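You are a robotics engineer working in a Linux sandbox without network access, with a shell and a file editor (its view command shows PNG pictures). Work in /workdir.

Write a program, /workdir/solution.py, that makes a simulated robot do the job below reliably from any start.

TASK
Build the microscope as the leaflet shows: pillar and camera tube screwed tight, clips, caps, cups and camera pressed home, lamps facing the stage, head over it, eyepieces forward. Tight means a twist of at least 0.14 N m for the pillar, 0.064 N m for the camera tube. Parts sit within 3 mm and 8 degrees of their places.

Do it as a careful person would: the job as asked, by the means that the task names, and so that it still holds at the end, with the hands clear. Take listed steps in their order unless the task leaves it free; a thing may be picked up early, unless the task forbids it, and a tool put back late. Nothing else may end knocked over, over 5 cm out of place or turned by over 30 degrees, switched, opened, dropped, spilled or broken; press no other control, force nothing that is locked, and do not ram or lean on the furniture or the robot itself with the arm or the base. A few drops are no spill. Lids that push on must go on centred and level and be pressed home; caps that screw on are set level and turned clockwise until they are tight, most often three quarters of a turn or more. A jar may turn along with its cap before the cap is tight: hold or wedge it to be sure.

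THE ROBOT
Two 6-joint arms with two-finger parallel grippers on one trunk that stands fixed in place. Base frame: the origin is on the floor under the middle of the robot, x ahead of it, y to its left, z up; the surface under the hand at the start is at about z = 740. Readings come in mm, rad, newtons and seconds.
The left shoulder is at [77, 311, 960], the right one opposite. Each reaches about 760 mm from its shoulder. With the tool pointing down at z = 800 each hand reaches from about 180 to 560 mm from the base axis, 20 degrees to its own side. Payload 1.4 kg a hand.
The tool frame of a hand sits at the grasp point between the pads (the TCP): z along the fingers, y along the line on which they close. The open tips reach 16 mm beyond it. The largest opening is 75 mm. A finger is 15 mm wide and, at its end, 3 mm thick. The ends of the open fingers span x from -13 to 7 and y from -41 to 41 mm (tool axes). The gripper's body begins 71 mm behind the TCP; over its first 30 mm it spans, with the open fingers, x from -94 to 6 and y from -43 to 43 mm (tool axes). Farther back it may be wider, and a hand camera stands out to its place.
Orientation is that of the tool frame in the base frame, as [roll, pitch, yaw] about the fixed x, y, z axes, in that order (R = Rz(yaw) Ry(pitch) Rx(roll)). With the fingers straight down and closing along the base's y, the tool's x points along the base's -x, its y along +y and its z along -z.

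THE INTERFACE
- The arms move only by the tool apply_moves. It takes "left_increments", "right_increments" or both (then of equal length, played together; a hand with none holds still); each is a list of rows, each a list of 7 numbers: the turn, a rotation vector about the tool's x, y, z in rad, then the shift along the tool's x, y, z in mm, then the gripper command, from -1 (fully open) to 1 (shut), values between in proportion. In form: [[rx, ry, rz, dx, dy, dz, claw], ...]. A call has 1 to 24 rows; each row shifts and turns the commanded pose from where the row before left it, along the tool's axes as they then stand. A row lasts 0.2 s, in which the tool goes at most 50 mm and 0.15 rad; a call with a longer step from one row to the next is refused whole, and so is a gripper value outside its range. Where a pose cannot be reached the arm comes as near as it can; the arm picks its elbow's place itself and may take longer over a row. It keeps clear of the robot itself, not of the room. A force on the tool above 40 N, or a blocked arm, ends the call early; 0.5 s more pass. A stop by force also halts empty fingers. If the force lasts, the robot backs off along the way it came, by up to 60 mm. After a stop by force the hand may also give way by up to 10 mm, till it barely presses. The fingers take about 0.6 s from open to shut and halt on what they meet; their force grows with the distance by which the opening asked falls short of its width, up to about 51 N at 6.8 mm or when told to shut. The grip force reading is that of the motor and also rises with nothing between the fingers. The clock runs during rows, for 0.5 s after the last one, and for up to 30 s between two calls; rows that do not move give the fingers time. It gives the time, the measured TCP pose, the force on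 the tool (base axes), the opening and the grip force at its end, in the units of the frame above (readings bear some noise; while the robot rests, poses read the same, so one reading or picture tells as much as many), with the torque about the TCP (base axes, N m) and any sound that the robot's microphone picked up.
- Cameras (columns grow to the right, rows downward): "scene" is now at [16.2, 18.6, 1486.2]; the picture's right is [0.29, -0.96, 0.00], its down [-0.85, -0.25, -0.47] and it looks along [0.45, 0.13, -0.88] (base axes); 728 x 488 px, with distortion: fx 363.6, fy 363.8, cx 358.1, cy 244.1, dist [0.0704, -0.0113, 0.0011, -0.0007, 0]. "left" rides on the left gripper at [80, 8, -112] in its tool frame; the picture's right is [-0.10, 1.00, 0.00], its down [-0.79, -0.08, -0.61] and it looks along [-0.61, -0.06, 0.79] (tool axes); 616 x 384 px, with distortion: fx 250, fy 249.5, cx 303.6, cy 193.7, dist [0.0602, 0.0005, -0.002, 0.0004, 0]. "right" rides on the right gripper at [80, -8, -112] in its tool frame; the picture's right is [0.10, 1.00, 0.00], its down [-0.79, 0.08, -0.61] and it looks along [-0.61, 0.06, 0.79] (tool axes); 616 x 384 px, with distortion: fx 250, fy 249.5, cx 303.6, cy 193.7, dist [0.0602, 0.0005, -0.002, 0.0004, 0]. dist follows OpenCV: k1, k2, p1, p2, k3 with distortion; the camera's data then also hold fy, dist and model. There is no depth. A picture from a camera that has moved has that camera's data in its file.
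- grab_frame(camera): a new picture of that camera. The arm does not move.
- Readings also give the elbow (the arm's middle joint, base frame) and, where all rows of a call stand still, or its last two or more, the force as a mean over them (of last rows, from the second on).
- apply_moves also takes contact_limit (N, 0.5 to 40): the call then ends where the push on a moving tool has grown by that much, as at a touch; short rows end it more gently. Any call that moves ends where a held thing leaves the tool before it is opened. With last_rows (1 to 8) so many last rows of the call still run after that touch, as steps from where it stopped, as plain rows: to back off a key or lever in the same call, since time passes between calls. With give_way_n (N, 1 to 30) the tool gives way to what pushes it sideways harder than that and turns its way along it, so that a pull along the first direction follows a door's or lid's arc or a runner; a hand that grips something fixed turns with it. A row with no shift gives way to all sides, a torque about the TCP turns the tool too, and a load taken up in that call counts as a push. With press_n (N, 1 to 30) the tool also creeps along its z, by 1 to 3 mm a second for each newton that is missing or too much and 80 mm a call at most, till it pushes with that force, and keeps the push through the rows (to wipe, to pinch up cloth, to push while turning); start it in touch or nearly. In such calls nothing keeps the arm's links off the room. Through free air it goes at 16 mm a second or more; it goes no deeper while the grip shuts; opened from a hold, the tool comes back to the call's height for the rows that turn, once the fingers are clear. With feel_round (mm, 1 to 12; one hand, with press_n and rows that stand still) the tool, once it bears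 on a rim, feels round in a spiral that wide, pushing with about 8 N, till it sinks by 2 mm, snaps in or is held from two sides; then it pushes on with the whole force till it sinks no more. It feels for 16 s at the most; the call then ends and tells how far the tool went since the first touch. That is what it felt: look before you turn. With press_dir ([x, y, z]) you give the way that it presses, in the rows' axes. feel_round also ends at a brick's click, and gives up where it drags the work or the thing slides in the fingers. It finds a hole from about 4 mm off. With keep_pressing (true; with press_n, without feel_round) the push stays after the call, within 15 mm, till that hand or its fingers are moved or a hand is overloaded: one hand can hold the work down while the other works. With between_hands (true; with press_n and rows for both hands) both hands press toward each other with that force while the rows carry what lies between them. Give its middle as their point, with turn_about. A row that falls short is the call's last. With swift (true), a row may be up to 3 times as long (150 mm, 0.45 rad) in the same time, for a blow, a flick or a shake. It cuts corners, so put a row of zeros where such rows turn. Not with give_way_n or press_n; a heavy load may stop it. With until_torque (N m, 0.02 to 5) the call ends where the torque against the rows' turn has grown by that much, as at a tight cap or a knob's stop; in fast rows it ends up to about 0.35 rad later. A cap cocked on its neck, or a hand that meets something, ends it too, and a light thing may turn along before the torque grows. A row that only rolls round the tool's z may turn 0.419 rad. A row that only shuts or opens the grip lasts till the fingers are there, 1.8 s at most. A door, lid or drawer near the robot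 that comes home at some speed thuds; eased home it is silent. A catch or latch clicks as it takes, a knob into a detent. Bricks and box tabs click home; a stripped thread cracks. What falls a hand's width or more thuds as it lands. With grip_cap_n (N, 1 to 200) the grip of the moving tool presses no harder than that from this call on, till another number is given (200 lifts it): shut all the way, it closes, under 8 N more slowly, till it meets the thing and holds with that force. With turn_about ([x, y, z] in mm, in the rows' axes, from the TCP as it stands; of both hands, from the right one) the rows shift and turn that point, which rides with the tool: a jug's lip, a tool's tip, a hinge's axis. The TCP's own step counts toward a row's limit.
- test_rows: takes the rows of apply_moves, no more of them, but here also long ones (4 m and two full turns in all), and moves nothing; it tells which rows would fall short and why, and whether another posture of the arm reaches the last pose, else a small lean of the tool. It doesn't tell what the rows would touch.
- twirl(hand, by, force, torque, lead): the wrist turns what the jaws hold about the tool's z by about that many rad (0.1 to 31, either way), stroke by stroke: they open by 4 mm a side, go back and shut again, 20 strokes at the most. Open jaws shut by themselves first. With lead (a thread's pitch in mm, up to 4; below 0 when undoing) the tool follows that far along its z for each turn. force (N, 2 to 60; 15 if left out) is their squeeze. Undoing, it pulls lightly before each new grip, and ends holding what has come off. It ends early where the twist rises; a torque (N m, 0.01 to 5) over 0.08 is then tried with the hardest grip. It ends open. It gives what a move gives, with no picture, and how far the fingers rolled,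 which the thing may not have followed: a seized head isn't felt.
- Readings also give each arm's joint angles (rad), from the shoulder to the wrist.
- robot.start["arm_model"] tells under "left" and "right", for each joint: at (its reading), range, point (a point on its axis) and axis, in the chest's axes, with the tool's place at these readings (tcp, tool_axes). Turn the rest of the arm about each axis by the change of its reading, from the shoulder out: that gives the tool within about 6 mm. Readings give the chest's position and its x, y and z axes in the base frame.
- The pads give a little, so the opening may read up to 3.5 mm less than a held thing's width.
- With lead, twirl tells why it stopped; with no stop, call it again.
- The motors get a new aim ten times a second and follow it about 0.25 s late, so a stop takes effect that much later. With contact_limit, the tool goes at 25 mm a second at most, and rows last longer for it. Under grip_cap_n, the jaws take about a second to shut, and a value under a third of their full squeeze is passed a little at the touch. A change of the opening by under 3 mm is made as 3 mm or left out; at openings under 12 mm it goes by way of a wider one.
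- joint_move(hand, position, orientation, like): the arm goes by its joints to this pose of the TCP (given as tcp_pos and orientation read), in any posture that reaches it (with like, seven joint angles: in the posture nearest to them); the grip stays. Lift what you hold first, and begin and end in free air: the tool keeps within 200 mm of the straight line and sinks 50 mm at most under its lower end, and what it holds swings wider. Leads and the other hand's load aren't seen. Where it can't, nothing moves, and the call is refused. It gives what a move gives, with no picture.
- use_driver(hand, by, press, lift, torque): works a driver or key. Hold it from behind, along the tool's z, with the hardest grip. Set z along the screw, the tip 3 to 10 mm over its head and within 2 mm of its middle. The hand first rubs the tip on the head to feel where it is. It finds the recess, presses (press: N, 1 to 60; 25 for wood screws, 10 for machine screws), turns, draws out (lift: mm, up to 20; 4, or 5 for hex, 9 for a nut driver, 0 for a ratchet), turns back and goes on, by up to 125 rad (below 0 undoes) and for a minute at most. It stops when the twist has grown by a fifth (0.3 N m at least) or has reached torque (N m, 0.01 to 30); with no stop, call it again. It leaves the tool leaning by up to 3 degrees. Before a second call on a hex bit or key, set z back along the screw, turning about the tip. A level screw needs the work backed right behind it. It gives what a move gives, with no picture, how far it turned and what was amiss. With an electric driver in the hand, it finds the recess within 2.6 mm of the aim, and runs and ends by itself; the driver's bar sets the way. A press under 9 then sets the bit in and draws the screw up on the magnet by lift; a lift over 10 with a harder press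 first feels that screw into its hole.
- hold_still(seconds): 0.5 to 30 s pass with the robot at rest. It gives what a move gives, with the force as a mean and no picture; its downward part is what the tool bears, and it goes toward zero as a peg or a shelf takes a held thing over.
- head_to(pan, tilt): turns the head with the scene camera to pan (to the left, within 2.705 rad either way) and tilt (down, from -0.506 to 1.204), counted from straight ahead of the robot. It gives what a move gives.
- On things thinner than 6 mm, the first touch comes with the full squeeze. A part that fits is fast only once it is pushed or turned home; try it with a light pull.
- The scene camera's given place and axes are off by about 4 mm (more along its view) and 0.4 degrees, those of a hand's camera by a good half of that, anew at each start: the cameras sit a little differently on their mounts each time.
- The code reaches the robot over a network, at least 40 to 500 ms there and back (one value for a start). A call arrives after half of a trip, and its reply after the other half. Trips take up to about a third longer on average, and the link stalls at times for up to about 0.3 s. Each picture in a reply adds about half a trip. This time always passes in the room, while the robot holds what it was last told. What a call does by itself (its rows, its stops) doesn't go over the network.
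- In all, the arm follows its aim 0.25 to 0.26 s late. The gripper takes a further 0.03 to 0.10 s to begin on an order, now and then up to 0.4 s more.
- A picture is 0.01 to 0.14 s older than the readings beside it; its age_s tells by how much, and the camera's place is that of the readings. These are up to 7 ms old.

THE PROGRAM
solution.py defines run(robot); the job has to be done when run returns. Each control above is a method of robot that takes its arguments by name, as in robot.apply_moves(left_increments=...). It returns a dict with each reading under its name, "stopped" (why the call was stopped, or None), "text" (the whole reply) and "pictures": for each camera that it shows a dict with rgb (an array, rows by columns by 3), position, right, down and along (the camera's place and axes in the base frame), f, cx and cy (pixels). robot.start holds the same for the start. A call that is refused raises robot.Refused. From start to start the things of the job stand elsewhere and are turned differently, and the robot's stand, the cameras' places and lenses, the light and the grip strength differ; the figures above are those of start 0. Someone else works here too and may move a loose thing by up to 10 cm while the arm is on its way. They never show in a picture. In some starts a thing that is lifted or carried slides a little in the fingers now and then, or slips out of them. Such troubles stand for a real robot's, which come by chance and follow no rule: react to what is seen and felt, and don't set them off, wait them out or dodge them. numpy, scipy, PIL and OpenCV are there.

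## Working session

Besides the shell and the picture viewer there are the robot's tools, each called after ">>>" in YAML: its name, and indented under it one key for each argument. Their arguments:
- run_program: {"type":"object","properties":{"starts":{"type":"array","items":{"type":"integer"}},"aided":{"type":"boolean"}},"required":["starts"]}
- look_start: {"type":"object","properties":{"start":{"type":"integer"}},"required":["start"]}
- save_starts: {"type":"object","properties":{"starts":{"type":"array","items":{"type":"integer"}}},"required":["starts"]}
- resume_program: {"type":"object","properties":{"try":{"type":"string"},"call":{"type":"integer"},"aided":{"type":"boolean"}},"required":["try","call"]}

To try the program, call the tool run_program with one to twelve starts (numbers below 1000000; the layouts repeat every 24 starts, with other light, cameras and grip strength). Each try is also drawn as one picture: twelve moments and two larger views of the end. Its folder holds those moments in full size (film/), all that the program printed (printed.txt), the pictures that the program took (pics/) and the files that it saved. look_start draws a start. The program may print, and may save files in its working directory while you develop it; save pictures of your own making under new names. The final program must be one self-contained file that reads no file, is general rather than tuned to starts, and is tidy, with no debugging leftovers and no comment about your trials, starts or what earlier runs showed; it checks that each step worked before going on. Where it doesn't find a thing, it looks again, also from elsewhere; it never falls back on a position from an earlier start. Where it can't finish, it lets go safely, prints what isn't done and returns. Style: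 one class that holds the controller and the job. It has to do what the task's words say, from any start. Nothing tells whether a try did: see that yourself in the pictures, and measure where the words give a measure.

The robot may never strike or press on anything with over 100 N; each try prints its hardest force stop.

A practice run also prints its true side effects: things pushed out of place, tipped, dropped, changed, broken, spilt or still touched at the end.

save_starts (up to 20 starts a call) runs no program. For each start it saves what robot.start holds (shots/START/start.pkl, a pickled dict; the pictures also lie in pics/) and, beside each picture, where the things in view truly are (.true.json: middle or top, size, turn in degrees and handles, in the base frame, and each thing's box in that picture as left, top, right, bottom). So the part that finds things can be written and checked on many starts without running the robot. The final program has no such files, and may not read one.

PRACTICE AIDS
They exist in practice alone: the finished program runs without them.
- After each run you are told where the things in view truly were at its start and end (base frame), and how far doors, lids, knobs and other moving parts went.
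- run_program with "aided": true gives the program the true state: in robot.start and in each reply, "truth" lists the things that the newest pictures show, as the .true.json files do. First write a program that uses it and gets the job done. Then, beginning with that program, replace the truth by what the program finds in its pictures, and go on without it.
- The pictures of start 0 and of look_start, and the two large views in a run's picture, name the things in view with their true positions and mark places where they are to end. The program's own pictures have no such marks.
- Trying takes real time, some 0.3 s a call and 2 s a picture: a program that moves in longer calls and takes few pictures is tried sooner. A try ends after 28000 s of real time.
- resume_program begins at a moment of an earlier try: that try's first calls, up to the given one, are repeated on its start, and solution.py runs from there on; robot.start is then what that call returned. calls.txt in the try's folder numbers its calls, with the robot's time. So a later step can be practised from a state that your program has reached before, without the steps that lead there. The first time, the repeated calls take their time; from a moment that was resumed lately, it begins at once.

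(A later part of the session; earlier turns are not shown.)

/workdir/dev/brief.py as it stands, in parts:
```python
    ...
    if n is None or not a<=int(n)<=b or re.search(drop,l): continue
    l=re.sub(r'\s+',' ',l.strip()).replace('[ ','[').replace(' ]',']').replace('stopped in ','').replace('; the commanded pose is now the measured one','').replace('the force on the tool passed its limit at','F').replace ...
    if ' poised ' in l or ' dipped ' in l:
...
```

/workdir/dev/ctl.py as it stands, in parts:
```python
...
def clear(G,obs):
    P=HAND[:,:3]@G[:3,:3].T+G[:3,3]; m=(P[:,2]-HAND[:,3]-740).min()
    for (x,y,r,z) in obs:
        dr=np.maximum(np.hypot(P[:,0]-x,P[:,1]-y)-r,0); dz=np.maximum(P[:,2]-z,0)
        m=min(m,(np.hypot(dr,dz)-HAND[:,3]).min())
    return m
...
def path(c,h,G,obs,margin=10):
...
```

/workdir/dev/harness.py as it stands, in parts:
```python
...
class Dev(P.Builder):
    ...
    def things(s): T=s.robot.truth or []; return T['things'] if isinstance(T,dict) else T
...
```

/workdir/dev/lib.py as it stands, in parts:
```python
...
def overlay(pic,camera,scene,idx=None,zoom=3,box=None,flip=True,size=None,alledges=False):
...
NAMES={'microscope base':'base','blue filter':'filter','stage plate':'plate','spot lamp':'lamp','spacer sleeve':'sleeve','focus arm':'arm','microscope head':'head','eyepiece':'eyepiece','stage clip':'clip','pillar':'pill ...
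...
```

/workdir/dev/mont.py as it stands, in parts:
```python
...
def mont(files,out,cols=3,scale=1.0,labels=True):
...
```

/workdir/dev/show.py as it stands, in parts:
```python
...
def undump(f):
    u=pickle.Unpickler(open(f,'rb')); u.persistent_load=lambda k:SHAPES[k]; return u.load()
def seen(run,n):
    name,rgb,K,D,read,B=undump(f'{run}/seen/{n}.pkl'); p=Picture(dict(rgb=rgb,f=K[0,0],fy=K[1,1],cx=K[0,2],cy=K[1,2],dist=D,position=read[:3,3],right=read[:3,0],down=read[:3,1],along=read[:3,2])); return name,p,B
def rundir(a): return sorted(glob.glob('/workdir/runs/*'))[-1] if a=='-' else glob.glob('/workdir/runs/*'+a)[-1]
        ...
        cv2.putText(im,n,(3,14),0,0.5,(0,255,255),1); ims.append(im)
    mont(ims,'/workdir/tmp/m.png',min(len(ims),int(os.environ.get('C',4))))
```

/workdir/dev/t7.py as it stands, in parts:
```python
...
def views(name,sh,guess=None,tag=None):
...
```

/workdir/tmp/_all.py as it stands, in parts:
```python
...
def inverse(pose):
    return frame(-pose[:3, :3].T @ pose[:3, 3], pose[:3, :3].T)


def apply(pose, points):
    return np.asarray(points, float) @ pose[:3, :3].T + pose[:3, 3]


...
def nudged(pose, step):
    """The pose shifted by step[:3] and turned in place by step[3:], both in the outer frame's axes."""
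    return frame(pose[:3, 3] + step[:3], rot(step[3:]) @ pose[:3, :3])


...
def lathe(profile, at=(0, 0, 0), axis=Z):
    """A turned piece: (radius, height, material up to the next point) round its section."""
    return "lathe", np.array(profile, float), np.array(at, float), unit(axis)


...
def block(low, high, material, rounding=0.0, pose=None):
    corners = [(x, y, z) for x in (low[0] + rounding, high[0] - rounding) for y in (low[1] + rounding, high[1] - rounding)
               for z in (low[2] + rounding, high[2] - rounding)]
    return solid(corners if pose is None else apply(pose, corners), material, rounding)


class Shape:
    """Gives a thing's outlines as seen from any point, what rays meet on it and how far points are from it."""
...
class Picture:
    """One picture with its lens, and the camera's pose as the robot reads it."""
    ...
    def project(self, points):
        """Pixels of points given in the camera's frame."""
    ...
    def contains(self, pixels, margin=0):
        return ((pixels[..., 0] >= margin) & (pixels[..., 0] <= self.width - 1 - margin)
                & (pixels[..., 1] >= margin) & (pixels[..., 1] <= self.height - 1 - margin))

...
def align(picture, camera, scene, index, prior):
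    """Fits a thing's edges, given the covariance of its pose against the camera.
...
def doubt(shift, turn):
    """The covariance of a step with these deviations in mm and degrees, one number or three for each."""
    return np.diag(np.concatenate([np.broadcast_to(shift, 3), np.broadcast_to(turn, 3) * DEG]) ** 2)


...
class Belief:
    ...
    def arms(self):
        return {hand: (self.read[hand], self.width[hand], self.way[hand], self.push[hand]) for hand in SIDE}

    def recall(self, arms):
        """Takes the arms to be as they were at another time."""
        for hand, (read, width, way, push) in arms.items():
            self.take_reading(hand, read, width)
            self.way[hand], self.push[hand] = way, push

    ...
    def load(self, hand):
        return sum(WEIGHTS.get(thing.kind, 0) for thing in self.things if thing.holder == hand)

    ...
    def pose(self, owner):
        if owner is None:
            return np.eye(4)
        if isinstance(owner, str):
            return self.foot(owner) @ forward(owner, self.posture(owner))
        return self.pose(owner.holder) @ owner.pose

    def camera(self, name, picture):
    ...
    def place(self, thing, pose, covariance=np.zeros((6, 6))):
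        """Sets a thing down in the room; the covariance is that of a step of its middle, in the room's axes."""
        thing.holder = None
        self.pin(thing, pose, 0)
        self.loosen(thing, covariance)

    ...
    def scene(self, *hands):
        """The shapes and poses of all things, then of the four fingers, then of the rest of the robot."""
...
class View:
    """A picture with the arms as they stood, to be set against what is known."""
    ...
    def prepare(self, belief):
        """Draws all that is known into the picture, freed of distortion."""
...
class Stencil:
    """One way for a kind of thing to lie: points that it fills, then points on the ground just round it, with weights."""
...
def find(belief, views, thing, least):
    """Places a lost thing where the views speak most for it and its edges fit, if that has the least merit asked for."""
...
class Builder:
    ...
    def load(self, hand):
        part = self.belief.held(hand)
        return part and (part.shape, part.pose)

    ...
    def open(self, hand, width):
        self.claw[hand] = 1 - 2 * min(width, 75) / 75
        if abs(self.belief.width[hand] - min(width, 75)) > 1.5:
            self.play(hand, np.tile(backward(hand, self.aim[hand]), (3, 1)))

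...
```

```bash
cd /workdir; f(){ grep -E "watch|TROUBLE|MOVED|plan |DONE|FAILED|confirm|grasp|push 3" runs/033_start$1/log.txt | awk -v a=$2 -v b=$3 '$1>a && $1<b' | sed 's/  */ /g; s/\[ /[/g; s/stopped in //' | cut -c1-125 | awk '/push 3/{if(p++>1) next; print; next} /watch/{c++; if(c>3) next} /plan/{c=0;p=0} {print}' | head -$4; }; echo 0; f 0 530 1290 26; echo 6; f 6 1000 1800 22; echo 17; f 17 160 900 40
```

```text
0
541 grasp lamp [-0.7 1.5 -1.9|0.3 0.7 0.1] 13.70 14.60
543 MOVED lamp 0.64 0.78 [-0.6 -1.7 -4.3|-4.3 1.8 0.9]
553 plan lamp 3.95 ((left 59.99))
568 grasp lamp [-0.5 -0.4 -1.7|-0.0 0.0 0.3] 13.70 14.60
583 plan lamp 3.95 ((left 59.99))
595 grasp lamp [-1.0 3.1 -3.8|1.4 -0.2 -0.1] 13.30 14.60
597 MOVED lamp 0.30 0.72 [-3.4 -6.6 -2.3|4.0 -2.7 1.5]
601 MOVED base 0.23 0.71 [-2.9 -22.0 -0.2|0.1 0.1 9.6]
606 MOVED lamp 0.69 0.77 [-0.7 0.8 -0.3|4.3 7.5 0.3] ~[-2.3 4.7 -0.1] t1/1 y-28.0 z802.0
606 watch ((0.66 0.46) (0.79 0.73)) [-10.7 -0.7 14.5] ~[-3.2 5.3 0.1] t10/1 y-28.0 z802.0
616 push 3 [1.5 2.1 10.7] [0. 0.6 4.3]
628 push 3 [1.4 1.2 10.8] [2.1 0.7 1.8]
643 watch ((0.46 0.69) (0.78 0.71)) [5.6 2.4 14.3] ~[-1.8 3.9 -0.7] t4/9 y-29.0 z803.0
675 MOVED lamp 0.51 0.63 [2.3 -1.4 2.0|-1.3 -3.7 -1.7]
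676 watch ((0.65 0.80) (0.78 0.69)) [7. 0.6 15. ] ~[0.8 2.9 -0.2] t4/5 y-28.0 z803.0
859 TROUBLE the lamp does not go in
875 plan lamp 3.16 ((left 59.98))
889 grasp lamp [-1.3 -1.0 -2.9|-0.3 0.3 0.3] 13.70 14.60
891 MOVED lamp 0.33 0.69 [1.8 4.2 -1.8|-2.0 1.0 0.2]
900 watch ((0.74 0.73) (0.66 0.72)) [-3.6 0.9 15.4] ~[-0.4 2.5 0.4] t1/1 y-26.0 z803.0
909 push 3 [3.6 -0.4 11. ] [-0.1 -0.8 2.9]
922 push 3 [4.1 -0.6 11.3] [1.2 0.3 1.9]
943 watch ((0.73 0.76) (0.67 0.71)) [1.1 1.6 14.4] ~[-1.3 2.2 0.3] t1/0 y-29.0 z802.0
955 watch ((0.79 0.70) (0.70 0.65)) [-1.1 2.2 5.6] ~[-0.7 1.9 -0.3] t0/0 y-29.0 z794.0
1158 TROUBLE the lamp does not go in
1173 plan lamp 4.23 ((left 59.99))
6
1011 plan clip inf ()
1015 MOVED head 0.19 0.56 [8.0 8.7 0.6|-0.5 0.0 -1.6]
1017 TROUBLE something is in the way at the head
1019 plan clip inf ()
1019 TROUBLE the right arm finds no free way
1019 plan clip inf ()
1029 grasp head [-0.7 -0.2 -1.5|-0.4 0.6 0.0] 0.70 56.00
1031 TROUBLE the head is not in the grip
1032 == FAILED clip the head is not in the grip
1044 plan lamp 2.25 ((left 59.96))
1061 grasp lamp [0.5 0.2 -2.2|0.0 0.3 -0.0] 13.60 14.60
1074 plan lamp 2.11 ((left 59.96))
1087 grasp lamp [-1.6 -1.9 -3.9|-1.4 0.3 -0.4] 13.60 14.60
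1098 watch ((0.77 0.85) (0.74 0.70)) [-4.2 -1.7 14.1] ~[-1.1 1. 0.2] t1/1 y-38.0 z802.0
1102 push 3 [-0.4 0.3 4.2] [2.1 -0.7 1.7]
1104 watch ((0.73 0.85) (0.75 0.52)) [-0.6 0.6 3.8] ~[-0.9 0.9 -0.1] t0/1 y-35.0 z792.0
1108 push 3.00 [0.1 0. -1.1] [-2.1 0.1 5.9]
1112 confirm lamp 0.85 [-0.2 0.7 -0.4] tilt 3.44 yaw 1.04 ~[-0.8 0.6 -0.2] t3/4 y-35.0 z787.0
1112 == DONE lamp 
1112 plan lamp 9.53 ((left 65.10))
1122 grasp lamp [0.1 -0.4 -0.2|-0.0 0.1 0.1] 15.40 17.00
1132 watch ((0.80 0.74) (0.70 0.80)) [-1.5 -6.2 10.9] ~[0.2 -0.2 -0.4] t2/3 y10.0 z799.0
17
161 grasp filter [0.5 -0.3 0.1|0.0 0.1 -0.2] 38.60 40.00
172 watch ((0.43 0.13) (0.47 0.02)) [0.3 -1.7 13. ] ~[72.3 11. -0.2] t0/0 y-140.0 z770.0
172 TROUBLE the base is not seen where it was
190 plan filter 2.01 ((left 29.99))
202 grasp filter [0.0 0.3 -0.0|0.0 0.1 -0.1] 38.60 40.00
212 watch ((0.46 0.12) (0.35 0.05)) [-0.7 -2.6 11.7] ~[71.5 11. -0.5] t1/1 y85.0 z769.0
212 TROUBLE the base is not seen where it was
225 plan filter 2.18 ((left 7.51))
239 grasp filter [-0.5 0.6 -0.6|0.5 0.2 -0.0] 38.60 40.00
250 watch ((0.64 0.19) (0.44 0.07)) [-0.9 -0.8 11.2] ~[72.2 12.1 -1.1] t1/1 y-94.0 z769.0
250 TROUBLE the base is not seen where it was
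266 plan filter 2.39 ((left 0.01))
278 grasp filter [-0.1 -0.8 -0.6|-0.1 -0.3 -0.1] 38.90 40.00
287 watch ((0.54 0.15) (0.41 0.03)) [-0.6 -1.8 12.4] ~[72.2 10.9 0.1] t1/1 y131.0 z769.0
287 TROUBLE the base is not seen where it was
305 == FAILED filter the base is not seen where it was
305 plan plate 1.54 ((left 37.50))
317 grasp plate [0.0 -1.0 0.1|0.1 0.2 -0.2] 58.30 60.00
334 plan plate 1.83 ((left 37.50))
350 grasp plate [-1.2 0.4 -0.2|0.2 0.8 -0.3] 58.00 60.00
361 watch ((0.75 0.18) (0.84 0.05)) [-1.1 -2.3 8.5] ~[71.8 11.4 -0.7] t0/0 y176.0 z770.0
361 TROUBLE the base is not seen where it was
377 plan plate 1.86 ((left 37.49))
394 grasp plate [0.6 -1.2 -0.3|0.0 -0.2 -0.3] 0.00 60.00
396 TROUBLE the plate is not in the grip
409 plan plate 1.89 ((left 29.99))
420 grasp plate [-0.5 0.5 -0.3|0.3 0.4 0.2] 58.90 60.00
430 watch ((0.82 0.19) (0.86 0.07)) [-2.5 -3. 7.9] ~[72. 10.9 -0.4] t1/1 y78.0 z769.0
430 TROUBLE the base is not seen where it was
445 plan plate 1.88 ((left 37.50))
457 grasp plate [-0.4 -0.1 -0.2|0.4 0.0 0.1] 58.90 60.00
465 watch ((0.86 0.09) (0.86 0.06)) [-0. -3.4 7.9] ~[72.6 11.3 -0.3] t1/0 y168.0 z769.0
465 TROUBLE the base is not seen where it was
479 plan plate 2.04 ((left 29.99))
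496 grasp plate [0.1 0.1 -1.0|-0.0 0.4 -0.2] 58.60 60.00
507 watch ((0.70 0.26) (0.80 0.11)) [-0.5 -2.2 8.3] ~[71.9 10.9 -0.9] t1/1 y48.0 z770.0
507 TROUBLE the base is not seen where it was
524 plan plate 2.41 ((left 15.01))
542 grasp plate [0.3 0.4 -0.7|-0.2 1.4 -0.0] 58.00 60.00
552 watch ((0.86 0.15) (0.85 0.04)) [-0.4 -2. 8.8] ~[72. 10.6 -0.5] t1/1 y-133.0 z770.0
```

```bash
cd /workdir; awk '$1>=1076 && $1<=1089' runs/033_start6/joints.txt | sed 's/  */ /g; s/\[ /[/g; s/\. / /g; s/\.\]/]/g; s/fr \[[^]]*\]//' | cut -c1-120; ls runs/033_start6/seen | sort -n | awk -F. '$1>1073 && $1<1095{printf "%s ",$1}'; cd dev; cat > t42.py <<'EOF'
from show import *
import re
for d in sorted(glob.glob('/workdir/runs/033_start*')):
    ns=sorted(int(f[:-4]) for f in os.listdir(d+'/seen')); out=[]
    for l in open(d+'/log.txt'):
        w=l.split()
        if len(w)>2 and w[1]=='grasp' and w[2] in('lamp','clip'):
            n=int(w[0]); m=[float(x) for x in re.findall(r'-?\d+\.\d',l.split('[')[1].split('|')[0])]; k=max(x for x in ns if x<n); name,p,B=seen(d,k)
            if name=='scene': continue
            T=B.pose(name)
            if T[2,3]<775: out.append('%s%+.0f:%.1f'%(w[2][0],np.degrees(np.arcsin(T[2,0])),m[2]))
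    print(d[-8:],' '.join(out))
EOF
python t42.py
```

```text
1078 l lag [-4 16 6 -5 12 -10]  tcp [474.5 250.6 770 ] w 28.5 f [0.5 0.4 1.1]
1080 l lag [-7 14 1 -4 5 -13]  tcp [475.4 246.8 762.3] w 28.5 f [-0.6 0.6 2 ]
1081 l lag [-12 5 16 -22 -13 -13]  tcp [476.5 244.2 761.5] w 28.5 f [2.5 3.1 2.9]
1082 l lag [-12 3 22 -24 -21 -8]  tcp [478.2 242 760.8] w 28.5 f [1.2 2.1 2.8]
1083 l lag [-8 4 21 -17 -28 -3]  tcp [477.4 241.9 759.9] w 28.5 f [3.6 2.6 3.3]
1084 l lag [-5 7 16 1 -34 -10]  tcp [477.6 242 760.1] w 28.5 f [2 1.8 2.3]
1085 l lag [-7 4 7 12 -42 -5]  tcp [477.8 242.4 760.1] w 28.5 f [0.5 1.7 2.9]
1086 l lag [-3 22 -9 8 -26 9]  tcp [477.5 244.6 761.7] w 28.5 f [-3.1 0.1 1.9]
1087 l lag [-3 22 -9 10 -17 7]  tcp [477.5 245.7 760.7] w 13.6 f [-1.6 -0.8 2.3]
1088 l lag [-3 -20 -8 12 -9 3]  tcp [477.4 245.6 782.6] w 13.6 f [1.7 1.2 -2.7]
1074 1076 1077 1079 1089 1093 3_start0 c+30:-3.7 c-29:-0.3 c+31:-2.2 l+29:-1.9 l+30:-1.7 l+30:-3.8 l+29:-2.9 l+30:-2.2 l-51:-0.6
3_start1 c+28:-0.7 c-3:-0.3 c+30:-2.4 l-42:-0.3 l-19:0.7 l-51:-0.4 l-16:-0.5 l-50:-1.1 l-50:-0.7 l-50:-1.6 l-50:-0.7 l-51:-0.5
_start12 c+5:-1.0 c+30:-3.1 c+29:-3.0 c+29:-2.8 c+29:-2.9 c-39:-2.6 l-16:1.4 l+29:-2.5 l-36:0.2 l+30:-2.4
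_start13 c+30:-1.8 c-40:-0.5 c-29:-0.4 c+32:-2.1 c+30:-2.3 l+29:-1.7 l+30:-2.4
_start16 
_start17 c-36:-0.8 c+33:-2.1 c+32:-2.3 c+29:-3.2 c-52:-0.7 c-51:-0.6 c-52:-0.5 c-52:-0.1 c-52:-0.2 c-52:-4.7 l+30:-2.9 l-51:0.2 l+10:0.2 l+29:-1.8 l+30:-1.9
_start18 c+3:0.4 c-46:-2.0 l+29:-2.6 l+30:-2.9 l-30:0.4 l+30:-1.3 l+29:-2.7 l+30:-1.6 l+30:-2.6
3_start2 c-34:-0.9 c-6:-0.8 c+31:-1.2 c-4:0.3 c+31:-1.1 l+29:-4.3 l-14:0.1 l-52:0.2 l+29:-3.5
3_start3 c+30:-2.1 c+3:-0.8 c+31:-1.7 c+28:-3.0 l+7:0.0 l+30:-2.0 l+30:-2.0 l+30:-2.6 l-52:-0.2
3_start4 c-29:0.3 c+30:-4.3 c+5:-0.3 c+29:-1.9 c-5:-2.3 c+30:-3.8 l-45:-0.9 l-44:-1.0 l+30:-3.5
3_start6 c-32:-2.0 c+31:-2.0 c+30:-1.5 c+1:-0.7 c+31:-1.7 l+30:-3.9 l-53:-0.2
3_start8 c-33:0.0 c-45:-2.6 c+0:-2.6 c+34:-3.0 c+28:-3.6 c+27:-2.8 c+27:-3.2 c+27:-3.2 c+28:-3.1 c-28:-2.2 c+1:-2.9 c-4:-1.9 c+31:-2.4 c+30:-2.9 c+30:-2.3 c-46:-1.9 l-43:-2.3 l-16:0.8 l-30:-0.6 l-0:-0.8 l-43:-0.4
```

```bash
cd /workdir/dev; cat > t42.py <<'EOF'
from show import *
import re,collections
res=collections.defaultdict(list)
for d in sorted(glob.glob('/workdir/runs/03[0-3]_start*')):
    if not os.path.exists(d+'/joints.txt') or not os.path.exists(d+'/seen'): continue
    ns=sorted(int(f[:-4]) for f in os.listdir(d+'/seen')); J={}
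    for l in open(d+'/joints.txt'):
        v=[float(x) for x in re.findall(r'-?\d+\.?\d*',l.split('tcp')[1])]; J[int(l.split()[0])]=v
    for l in open(d+'/log.txt'):
        w=l.split()
        if len(w)>2 and w[1]=='grasp':
            n=int(w[0]); m=[float(x) for x in re.findall(r'-?\d+\.\d',l.split('[')[1].split('|')[0])]; k=max(x for x in ns if x<n); name,p,B=seen(d,k)
            if name=='scene' or n not in J: continue
            T=B.pose(name); z=min(J[i][2] for i in range(k,n+1) if i in J); low=z+min(T[2,0]*x+T[2,2]*16.2 for x in(7.5,-3))-740
            if low<6.5: res[int(round(np.degrees(np.arcsin(T[2,0]))/7.5)*7.5)].append('%s%.1f/%.0f'%(w[2][0],low,m[2]))
for k in sorted(res): print(k,' '.join(res[k]))
EOF
python t42.py
```

```text
-52 c3.4/-0 c2.3/-0 l2.8/-1 l4.2/-0 l3.7/-1 l4.4/-1 l3.9/-2 l4.4/-1 l3.7/-0 c3.6/-0 c2.1/-1 c2.0/-1 c1.7/-0 c1.8/-0 c1.9/-0 c2.0/-5 l1.9/0 c4.9/0 l3.5/0 l2.2/-0 c4.7/-0 c1.3/1
-45 c1.7/1 c-0.7/-1 c1.2/-0 c2.8/-0 c3.1/-0 c3.0/0 c3.0/0 c1.8/1 l3.9/-0 c1.2/0 c3.3/0 c2.5/1 c1.1/-2 c3.6/0 c3.6/-0 l3.9/-1 l2.3/-1 c1.0/-3 c1.4/-2 l4.1/-0 c2.8/0
-37 c3.2/0 c2.9/-0 c3.9/-0 c3.0/0 c3.0/0 c2.6/0 c2.1/1 c2.3/-0 c1.3/0 c1.3/-0 c3.2/-0 c4.2/-1 c4.4/0 c3.7/-0 c4.1/-0 c4.0/-1 c4.5/-1 c3.3/0 c3.6/-0 f4.0/0 c1.7/-3 l4.9/0 c1.6/-0 f0.9/-0 f0.9/0 p0.5/-0 p0.7/-0 p0.7/-0 c1.6/-1 c1.1/-1 c5.0/-0 c4.9/-0 p0.8/-0
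-30 c3.3/1 c2.6/-0 c2.3/-0 c3.4/-2 c2.2/-0 f0.9/-0 p0.6/-0 p0.7/-1 l2.4/0 c4.7/0 c0.8/-2 c1.8/0 c3.0/-2 l3.1/-1
-22 c2.1/1 l3.9/1
-15 l3.0/-0 l2.4/1 c1.7/-0 c2.3/0 p1.0/-1 l3.8/0 l2.9/1
-7 c6.2/0 l3.4/0 f0.6/-1 c2.9/-1 c1.6/0 c6.1/-2 c4.0/0
0 c1.9/-0 c5.9/0 f1.3/-1 c1.6/0 c2.4/-1 c0.8/-1 c4.8/-3 c1.1/-3 c1.6/-2 l4.9/-1
7 c5.2/-1 l4.3/0 l3.5/0 c1.7/-0
15 t6.5/0
22 t2.9/0 t2.5/-0 c5.8/0 t3.3/-1 t2.5/0
30 c3.9/-4 c2.5/-2 l3.9/-2 l3.6/-2 l5.4/-4 l4.8/-3 l3.5/-2 c5.8/-1 c2.3/-2 c1.3/-3 c1.7/-3 c1.3/-3 c1.8/-3 l4.1/-2 l4.0/-2 c2.2/-2 c2.5/-2 c2.1/-2 l3.4/-2 l4.3/-2 c2.9/-2 c2.2/-2 c1.8/-3 l5.2/-3 l3.2/-2 l3.8/-2 l4.3/-3 l5.0/-3 l3.4/-1 l4.8/-3 l2.8/-2 l4.2/-3 c2.1/-1 c1.7/-1 l5.0/-4 l5.0/-4 c1.6/-2 c1.9/-3 l3.8/-2 l3.8/-2 l4.7/-3 c0.4/-4 c2.4/-2 c2.6/-4 l5.5/-4 c3.0/-2 c1.9/-2 c2.3/-2 l4.4/-4 c2.9/-4 c2.3/-3 c2.6/-3 c2.6/-3 c2.8/-3 c2.6/-2 c1.4/-3 c2.5/-2
37 c3.3/-3
```

```bash
cd /workdir/dev; cat > crops.py <<'EOF'
"crops.py RUN_start:x,y[,z][:from-to] ... -> tmp/m.png; the sharpest pictures of a place, a row each"
from show import *
C=int(os.environ.get('C',6)); S=int(os.environ.get('S',200)); R=float(os.environ.get('R',55)); ims=[]
for a in sys.argv[1:]:
    w=a.split(':'); run=rundir(w[0]); P=np.array((list(map(float,w[1].split(',')))+[747])[:3]); lo,hi=map(int,w[2].split('-')) if len(w)>2 else (0,140); row=[]
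    for n in sorted(int(f[:-4]) for f in os.listdir(run+'/seen')):
        if lo<=n<=hi:
            name,p,B=seen(run,n); Cm=B.camera(name,p)[0]; m=apply(inverse(Cm),P); u=p.project(m)
            if m[2]>30 and p.contains(u,10): row.append((p.lens[0,0]/np.linalg.norm(m),n,name,p,B,Cm,u,m))
    row=sorted(row,key=lambda r:-r[0])[:C]
    for sharp,n,name,p,B,Cm,u,m in row:
        r=R*p.lens[0,0]/m[2]; im=overlay(p,Cm,B.scene(),range(len(B.things)) if 'O' in os.environ else [],zoom=S/2/r,box=(u[0]-r,u[1]-r,u[0]+r,u[1]+r),flip=name!='scene'); cv2.putText(im,'%s %d %.1f'%(w[0].split('start')[1],n,sharp),(3,14),0,0.45,(0,255,255),1); ims.append(im)
    ims+=[np.zeros((S,S,3),np.uint8)]*(C-len(row))
mont(ims,'/workdir/tmp/m.png',C)
EOF
python - <<'EOF'
import pickle,glob
for s in (6,8,12,18,4):
    T=pickle.load(open(f'/workdir/runs/033_start{s}/truth.pkl','rb')); c={}
    for n,v in T.items():
        if n<135:
            for x in v:
                if x['name']=='stage clip': c.setdefault((tuple(x['centre']),x['tilt']),n)
    print(s,c)
EOF
grep -h "SEARCH" ../runs/033_start{6,8,12,18,4}/log.txt | awk '$1<140' | cut -c1-100
```

```text
6 {((314.0, 21.0, 745.0), 90): 3, ((394.0, 471.0, 750.0), 90): 3}
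8 {((488.0, 498.0, 745.0), 66): 4, ((322.0, 518.0, 748.0), 90): 4}
12 {((338.0, 330.0, 750.0), 90): 3, ((683.0, 407.0, 745.0), 90): 3}
18 {((445.0, 424.0, 749.0), 90): 3, ((296.0, 262.0, 745.0), 90): 3}
4 {((347.0, 263.0, 749.0), 90): 3, ((459.0, 225.0, 750.0), 90): 3}
3 SEARCH True (base wide tray small tray head arm pillar sleeve camera plate filter tube eyepiece ey
72 SEARCHED (clip LOST) MB 267
72 SEARCH True (clip)
119 SEARCHED (clip[ 426. -353.    7.]) MB 267
4 SEARCH True (base wide tray small tray head arm pillar sleeve camera plate filter tube eyepiece ey
72 SEARCHED (clip[250.  22.   4.]) MB 255
3 SEARCH True (base wide tray small tray head arm pillar sleeve camera plate filter tube eyepiece ey
79 SEARCHED (clip LOST) MB 270
79 SEARCH True (clip)
133 SEARCHED (clip[-126. -204.   -2.]) MB 270
3 SEARCH True (base wide tray small tray head arm pillar sleeve camera plate filter tube eyepiece ey
92 SEARCHED (clip[165. -49.  -4.]) MB 290
3 SEARCH True (base wide tray small tray head arm pillar sleeve camera plate filter tube eyepiece ey
75 SEARCHED (clip LOST) MB 263
75 SEARCH True (clip)
126 SEARCHED () MB 263
```

```bash
cd /workdir/dev; S=180 C=7 R=50 python crops.py 033_start6:394,471,750:0-72 033_start8:488,498,745:0-72 033_start12:683,407,745:0-79 033_start18:445,424,749:0-92 033_start4:459,225,750:0-75
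```

```text
(no output)
```

View /workdir/tmp/m.png

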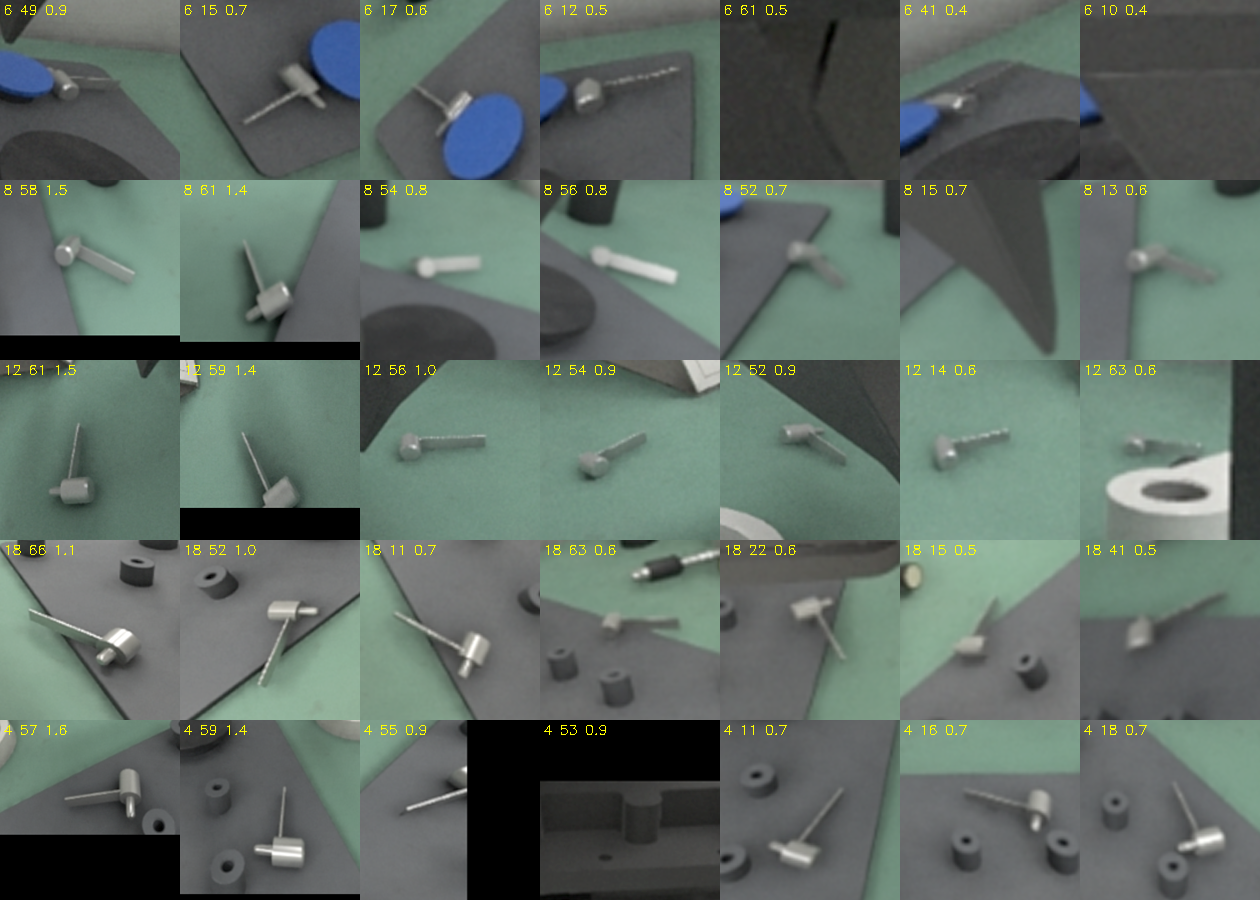

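```bash
cd /workdir/dev; cat > refind.py <<'EOF'
"refind.py kinds RUN_start... : runs the finder again on the first search's pictures for these kinds"
from show import *
def data(a,which=0):
    run=rundir(a); L=[l.split() for l in open(run+'/log.txt')]; lo=[int(w[0]) for w in L if w[1:2]==['SEARCH']][which]; hi=[int(w[0]) for w in L if w[1:2]==['SEARCHED']][which]
    B=undump(f'{run}/state_{hi}.pkl')[1]['belief']; views=[]
    for n in sorted(int(f[:-4]) for f in os.listdir(run+'/seen')):
        if lo<n<=hi: name,p,b=seen(run,n); views.append(View(b,name,p))
    T={}
    for n,v in pickle.load(open(run+'/truth.pkl','rb')).items():
        if lo<n<=hi:
            for x in v:
                if x['name'] in NAMES: T[(NAMES[x['name']],*np.round(np.array(x['centre'])/8))]=x
    return B,views,[(k[0],np.array(x['centre'],float),x) for k,x in T.items()]
if __name__=='__main__':
  kinds=sys.argv[1].split(','); V=int(os.environ.get('V',1))
  for a in sys.argv[2:]:
    t0=time.time(); B,views,T=data(a); b=B.things[1]; off=apply(B.pose(b),b.shape.middle)-[c for k,c,x in T if k=='base'][-1]; off[2]=0
    def err(k,p): return min([np.linalg.norm(apply(p,SHAPES[k].middle)-off-c) for kk,c,x in T if kk==k]+[999])
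    ts=B.of(*kinds); arms=B.arms()
    for t in ts: B.place(t,NOWHERE)
    for v in views: v.prepare(B)
    B.recall(arms); out=[]
    for t in ts:
        TRACE.clear(); m=find(B,views,t,0.6); out.append('%s %.2f e%.0f%s'%(t.kind,m,err(t.kind,t.pose) if not t.lost else -1,'!'*t.sure))
        if V>1 or (V and (t.lost or err(t.kind,t.pose)>8 or m<1.05)): out[-1]+=' {'+'; '.join('f%.2f s%.2f c%.1f%s e%.0f'%(f,s,c,'F'*int(fr),err(k,p)) for k,f,s,c,fr,_,p in TRACE)+'}'
    print(a,len(views),' | '.join(out),'%.0fs'%(time.time()-t0),flush=True)
EOF
export OMP_NUM_THREADS=1; (python refind.py clip 033_start{0,1,2,3,4,6} > ../tmp/a.txt &  python refind.py clip 033_start{8,12,13,16,18} > ../tmp/b.txt; wait); cat ../tmp/a.txt ../tmp/b.txt
```

```text
Traceback (most recent call last):
  File "/workdir/dev/refind.py", line 24, in <module>
    TRACE.clear(); m=find(B,views,t,0.6); out.append('%s %.2f e%.0f%s'%(t.kind,m,err(t.kind,t.pose) if not t.lost else -1,'!'*t.sure))
                                                                                                                          ~~~^~~~~~~
TypeError: can't multiply sequence by non-int of type 'numpy.bool'
Traceback (most recent call last):
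  File "/workdir/dev/refind.py", line 24, in <module>
    TRACE.clear(); m=find(B,views,t,0.6); out.append('%s %.2f e%.0f%s'%(t.kind,m,err(t.kind,t.pose) if not t.lost else -1,'!'*t.sure))
                                                                                                                          ~~~^~~~~~~
TypeError: can't multiply sequence by non-int of type 'numpy.bool'
```

```bash
cd /workdir/dev; sed -i "s/'!'\*t.sure/'!'*int(t.sure)/" refind.py; export OMP_NUM_THREADS=1; (python refind.py clip 033_start{0,1,2,3,4,6} > ../tmp/a.txt &  python refind.py clip 033_start{8,12,13,16,18} > ../tmp/b.txt; wait); cat ../tmp/a.txt ../tmp/b.txt
```

```text
033_start0 25 clip 1.24 e2! | clip 1.23 e3! 6s
033_start1 27 clip 1.15 e4! | clip 1.05 e5 6s
033_start2 25 clip 1.25 e2! | clip 1.19 e2! 6s
033_start3 29 clip 1.06 e3 | clip 1.05 e6 {f0.88 s0.61 c6.8 e6; f0.84 s0.27 c2.6 e29; f0.82 s0.40 c6.8 e28; f0.82 s0.29 c2.5 e15; f0.79 s0.25 c2.6 e13; f0.86 s0.61 c6.8F e6; f0.77 s0.42 c6.8F e28; f0.76 s0.41 c6.8F e28; f0.75 s0.38 c6.7F e12} 7s
033_start4 27 clip 1.04 e3 {f0.79 s0.16 c2.0 e231; f0.79 s0.14 c1.8 e238; f0.77 s0.12 c2.1 e236; f0.77 s0.26 c1.6 e213; f0.76 s0.26 c1.8 e234; f0.74 s0.19 c2.0F e231; f0.73 s0.23 c1.9F e235; f0.70 s0.69 c5.4F e3; f0.70 s0.18 c1.8F e213} | clip 0.64 e-1 {f0.79 s0.15 c2.0 e231; f0.79 s0.10 c1.8 e238; f0.77 s0.12 c2.1 e236; f0.77 s0.26 c1.6 e213; f0.76 s0.24 c1.8 e233; f0.74 s0.18 c2.0F e231; f0.73 s0.13 c1.9F e235; f0.70 s0.14 c1.8F e213; f0.69 s0.13 c1.9F e235} 6s
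033_start6 25 clip 1.25 e2! | clip 0.72 e256 {f0.76 s0.30 c2.9 e258; f0.75 s0.20 c1.5 e232; f0.75 s0.18 c1.5 e247; f0.74 s0.17 c1.5 e246; f0.74 s0.10 c1.6 e219; f0.68 s0.38 c3.3F e256; f0.68 s0.36 c3.4F e231; f0.67 s0.36 c3.4F e246; f0.67 s0.30 c2.9F e245} 5s
033_start8 25 clip 0.99 e4 {f0.91 s0.53 c5.5 e4; f0.89 s0.24 c2.6 e16; f0.84 s0.21 c2.5 e36; f0.84 s0.19 c2.6 e16; f0.84 s0.15 c2.6 e30; f0.89 s0.24 c2.6F e18; f0.87 s0.23 c2.6F e19; f0.86 s0.39 c5.4F e31; f0.83 s0.26 c2.6F e28} | clip 0.76 e249 {f0.71 s0.25 c1.5 e263; f0.67 s0.24 c1.5 e260; f0.67 s0.13 c1.4 e248; f0.67 s0.43 c1.5 e249; f0.66 s0.15 c1.6 e239; f0.63 s0.27 c1.5F e263; f0.60 s0.14 c1.5F e249; f0.60 s0.32 c1.8F e259; f0.58 s0.39 c1.8F e278} 6s
033_start12 29 clip 1.20 e3! | clip 0.66 e-1 {f0.93 s0.15 c2.4 e178; f0.91 s0.17 c2.2 e176; f0.91 s0.17 c2.4 e177; f0.86 s0.22 c2.4 e150; f0.86 s0.10 c2.5 e176; f0.88 s0.22 c2.4F e176; f0.86 s0.15 c2.3F e152; f0.82 s0.12 c2.4F e174; f0.82 s0.23 c2.3F e156} 6s
033_start13 31 clip 1.31 e7! | clip 1.20 e4! 7s
033_start16 23 clip 0.86 e669 {f0.89 s0.29 c2.6 e627; f0.87 s0.42 c3.1 e669; f0.87 s0.36 c3.2 e622; f0.86 s0.42 c3.1 e616; f0.81 s0.26 c2.1 e626; f0.83 s0.40 c3.2F e665; f0.83 s0.41 c3.2F e621; f0.81 s0.39 c3.0F e616; f0.76 s0.35 c2.0F e640} | clip 0.84 e616 {f0.89 s0.29 c3.0 e627; f0.86 s0.36 c3.2 e621; f0.86 s0.41 c3.1 e616; f0.81 s0.24 c1.6 e627; f0.80 s0.36 c3.2 e610; f0.83 s0.41 c3.2F e621; f0.81 s0.38 c3.0F e617; f0.76 s0.16 c1.6F e635; f0.74 s0.28 c2.2F e644} 6s
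033_start18 35 clip 1.29 e4! | clip 0.94 e167 {f0.85 s0.33 c4.2 e155; f0.85 s0.19 c1.6 e142; f0.85 s0.21 c1.6 e142; f0.83 s0.14 c1.7 e143; f0.81 s0.28 c2.1 e166; f0.81 s0.32 c4.3F e157; f0.78 s0.26 c2.4F e143; f0.77 s0.55 c3.8F e167; f0.76 s0.18 c2.1F e150} 7s
```

```bash
cd /workdir/dev; cat > t45.py <<'EOF'
from show import *
def clip(v):
    return Shape(lathe([(r,z,METAL) for r,z in ((0,-v['pl']),(v['pt'],-v['pl']),(v['pr'],v['pc']-v['pl']),(v['pr'],0),(v['r'],0),(v['r'],v['h']-v['c']),(v['r']-v['c'],v['h']),(0,v['h']))]),block((-v['w'],-v['l'],v['z']),(v['w'],-4.5,v['z']+v['t']),METAL),spacing=1.5)
v=dict(pl=8,pt=1.2,pr=1.9,pc=1.5,r=5.5,h=14.5,c=1,w=4.2,l=38.8,z=2.2,t=1.0)
D=[]
for d in sorted(glob.glob('/workdir/runs/033_start*')):
    k=0;last=-99
    for l in open(d+'/log.txt'):
        w=l.split()
        if len(w)>3 and w[1]=='review' and w[2]!='scene' and os.path.exists(d+'/seen/%s.pkl'%w[0]) and k<4 and int(w[0])>last+5 and l.count('(')==1 and w[3][1]=='0' and float(w[3].strip('()'))>0.62 and ' t9' in l and 'z7' in l:
            name,p,B=seen(d,w[0]); C=B.camera(name,p)[0]; t=min(B.of('clip'),key=lambda t:np.linalg.norm(B.pose(t)[:3,3]-B.pose(name)[:3,3]))
            if np.linalg.norm(B.pose(t)[:3,3]-B.pose(name)[:3,3])<50: p.smooth; D.append((p,C,B.scene(),B.things.index(t))); k+=1; last=int(w[0])
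Picture.smooth=property(lambda s:s.__dict__.setdefault('_s',None) if s.__dict__.get('_s') is not None else s.__dict__.__setitem__('_s',cv2.GaussianBlur(s.rgb.astype(np.float32),(0,0),0.7)) or s.__dict__['_s'])
print(len(D))
def merit(v,move=False):
    sh=clip(v); out=[]
    for p,C,sc,i in D:
        s=list(sc); s[i]=(sh,sc[i][1]); near=[x for j,x in enumerate(s) if j==i or np.linalg.norm(apply(x[1],x[0].middle)-sc[i][1][:3,3])<x[0].radius+120]; j=[x is s[i] for x in near].index(True)
        f=align(p,C,near,j,doubt(0.5,1.2))
        out.append(f[3])
        if move: sc[i]=(sh,nudged(sc[i][1],f[0]))
    return np.mean(out)
best=merit(v,True); print(best)
for step in (0.6,0.4,0.25):
    for k in v:
        for s in (step,-step):
            ok=False
            while True:
                u=dict(v); u[k]=round(u[k]+s,2)
                if u[k]<0.25: break
                m=merit(u)
                if m<best+0.0008: break
                best,v,ok=m,u,True
            if ok: break
    best=merit(v,True); print(round(best,3),v,flush=True)
EOF
OMP_NUM_THREADS=1 python t45.py
```

```text
43
0.7106629266877902
0.752 {'pl': 8.6, 'pt': 0.6, 'pr': 1.3, 'pc': 2.1, 'r': 4.9, 'h': 13.9, 'c': 1, 'w': 3.6, 'l': 38.8, 'z': 2.2, 't': 1.6}
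0.755 {'pl': 9.0, 'pt': 0.6, 'pr': 1.3, 'pc': 2.1, 'r': 4.9, 'h': 13.9, 'c': 1, 'w': 3.6, 'l': 38.4, 'z': 2.2, 't': 1.6}
0.76 {'pl': 8.75, 'pt': 0.6, 'pr': 1.3, 'pc': 2.1, 'r': 5.15, 'h': 13.9, 'c': 1, 'w': 3.6, 'l': 38.4, 'z': 2.2, 't': 1.6}
```

```bash
cd /workdir/dev; grep -h -B3 -A1 "left the tool" ../runs/033_start3/log.txt | cut -c1-130 | head -8; for s in 4 12 16; do grep -n "SEARCH" ../runs/033_start$s/log.txt | cut -d: -f2 | cut -c1-50 | tr '\n' ';'; echo; done; python - <<'EOF'
from refind import *
for a,which in (('033_start16',0),('033_start4',-1),('033_start12',-1)):
    B,views,T=data(a,which); print(a,[(c,x['tilt'],x['yaw']) for k,c,x in T if k=='head'],len(views))
    b=B.things[1]; off=apply(B.pose(b),b.shape.middle)-[c for k,c,x in T if k=='base'][-1]; off[2]=0
    t=B.of('head')[0]; arms=B.arms(); B.place(t,NOWHERE)
    for v in views: v.prepare(B)
    B.recall(arms); TRACE.clear(); find(B,views,t,0.6); c=[c for k,c,x in T if k=='head'][-1]
    print('; '.join('f%.2f s%.2f c%.1f%s e%.0f up%s'%(f,s,n,'F'*int(fr),np.linalg.norm(apply(p,t.shape.middle)-off-c),p[2,:3].round(1)) for k,f,s,n,fr,_,p in TRACE))
print([s.pose[2,:3].round(2) for s in Stencil.of('head')])
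EOF
S=200 C=6 R=110 python crops.py 033_start16:745,-190,775:0-100
```

```text
1276 == DONE head 
1276 == SAVED head clock 2282 cpu 156 real 2917
1276 plan tube 1.63 ((right 83.01))
   STOP 1277 stopped in row 5 (right hand): the held thing left the tool; the commanded pose is now the measured one
1277 TROUBLE the right arm stopped: stopped in row 5 (right hand): the held thing left the tool; the commanded pose is now the mea
1279 plan tube 1.61 ((right 60.06))
3 SEARCH True (base wide tray small tray head arm ;75 SEARCHED (clip LOST) MB 263;75 SEARCH True (clip);126 SEARCHED () MB 263;432 SEARCH False (clip);450 SEARCHED (clip[  2. -15.  10.]) MB 289;458 SEARCH False (clip);476 SEARCHED (clip[341. 190. -21.]) MB 289;1396 SEARCH False (head);1415 SEARCHED (head LOST) MB 679;1415 SEARCH True (head);1467 SEARCHED (head LOST) MB 679;1467 SEARCH True (head);1518 SEARCHED (head LOST) MB 679;1518 SEARCH True (head);1567 SEARCHED (head LOST) MB 679;
3 SEARCH True (base wide tray small tray head arm ;79 SEARCHED (clip LOST) MB 270;79 SEARCH True (clip);133 SEARCHED (clip[-126. -204.   -2.]) MB 270;153 SEARCH False (clip);159 SEARCH False (filter clip);183 SEARCHED () MB 270;607 SEARCH False (head);624 SEARCHED () MB 671;806 SEARCH False (head);818 SEARCH False (head);822 SEARCH False (head);837 SEARCHED () MB 671;1549 SEARCH False (head);1567 SEARCHED (head LOST) MB 671;1567 SEARCH True (head);1622 SEARCHED (head LOST) MB 671;1622 SEARCH True (head);1677 SEARCHED (head LOST) MB 671;1677 SEARCH True (head);1729 SEARCHED (head LOST) MB 671;1729 SEARCH True (head);1781 SEARCHED (head[  3. -11.  -1.]) MB 671;
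3 SEARCH True (base wide tray small tray head arm ;58 SEARCHED (head LOST lamp[ 137. -727.    0.] cli;58 SEARCH True (head);100 SEARCHED (head LOST) MB 252;236 SEARCH False (head clip);259 SEARCHED (head LOST clip[ 317. -549.    7.]) M;494 SEARCH False (head lamp);518 SEARCHED (head LOST lamp LOST) MB 416;518 SEARCH True (head lamp);571 SEARCHED (lamp LOST) MB 416;571 SEARCH True (lamp);623 SEARCHED (lamp LOST) MB 416;709 SEARCH False (lamp clip);743 SEARCHED (clip[ 155. -165.   -2.]) MB 676;748 SEARCH False (clip);769 SEARCHED (clip[ 248. -471.   -5.]) MB 676;
033_start16 [(array([ 745., -190.,  782.]), 90, -136.0)] 23
f1.05 s0.24 c1.7 e19 up[0.  0.9 0.5]; f0.99 s0.19 c1.6 e4 up[ 0.9 -0.3  0.1]; f0.97 s0.27 c1.7 e4 up[-0.   0.9  0.4]; f0.89 s0.14 c1.6 e18 up[0.  0.9 0.5]; f0.88 s0.22 c1.9 e21 up[0. 0. 1.]; f0.96 s0.27 c1.8F e7 up[0.3 0.9 0.3]; f0.95 s0.24 c1.8F e11 up[0.5 0.7 0.5]; f0.95 s0.35 c2.9F e18 up[0.2 0.9 0.2]; f0.91 s0.22 c1.6F e4 up[ 0.9 -0.1  0.4]
033_start4 [(array([312., -72., 769.]), 41, 111.0)] 21
f0.93 s0.18 c1.8 e18 up[0.  0.9 0.5]; f0.92 s0.20 c1.9 e32 up[ 0. -1. -0.]; f0.92 s0.17 c1.8 e37 up[ 0.9 -0.3  0.1]; f0.89 s0.16 c1.8 e26 up[ 0.9 -0.3  0.1]; f0.89 s0.14 c1.8 e19 up[0.  0.9 0.5]
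033_start12 [(array([414., -12., 796.]), 143, 37.0)] 21
f0.90 s0.12 c1.8 e25 up[0.  0.9 0.5]; f0.87 s0.23 c1.9 e11 up[ 0.  -0.3 -0.9]; f0.87 s0.15 c1.9 e9 up[ 0. -1. -0.]; f0.86 s0.14 c1.9 e13 up[0.  0.9 0.5]; f0.84 s0.23 c1.8 e22 up[ 1.  -0.3  0.1]; f0.85 s0.23 c1.9F e13 up[ 0.8 -0.5 -0.3]; f0.84 s0.19 c2.0F e18 up[-0.8 -0.6 -0.1]; f0.82 s0.15 c1.9F e20 up[-0.3  0.8  0.5]; f0.81 s0.14 c2.1F e29 up[-0.  -0.4  0.9]
[array([0., 0., 1.]), array([0.  , 0.87, 0.48]), array([ 0.95, -0.3 ,  0.11]), array([-0.95, -0.3 ,  0.11]), array([ 0.  , -1.  , -0.02]), array([ 0.  , -0.35, -0.94])]
```

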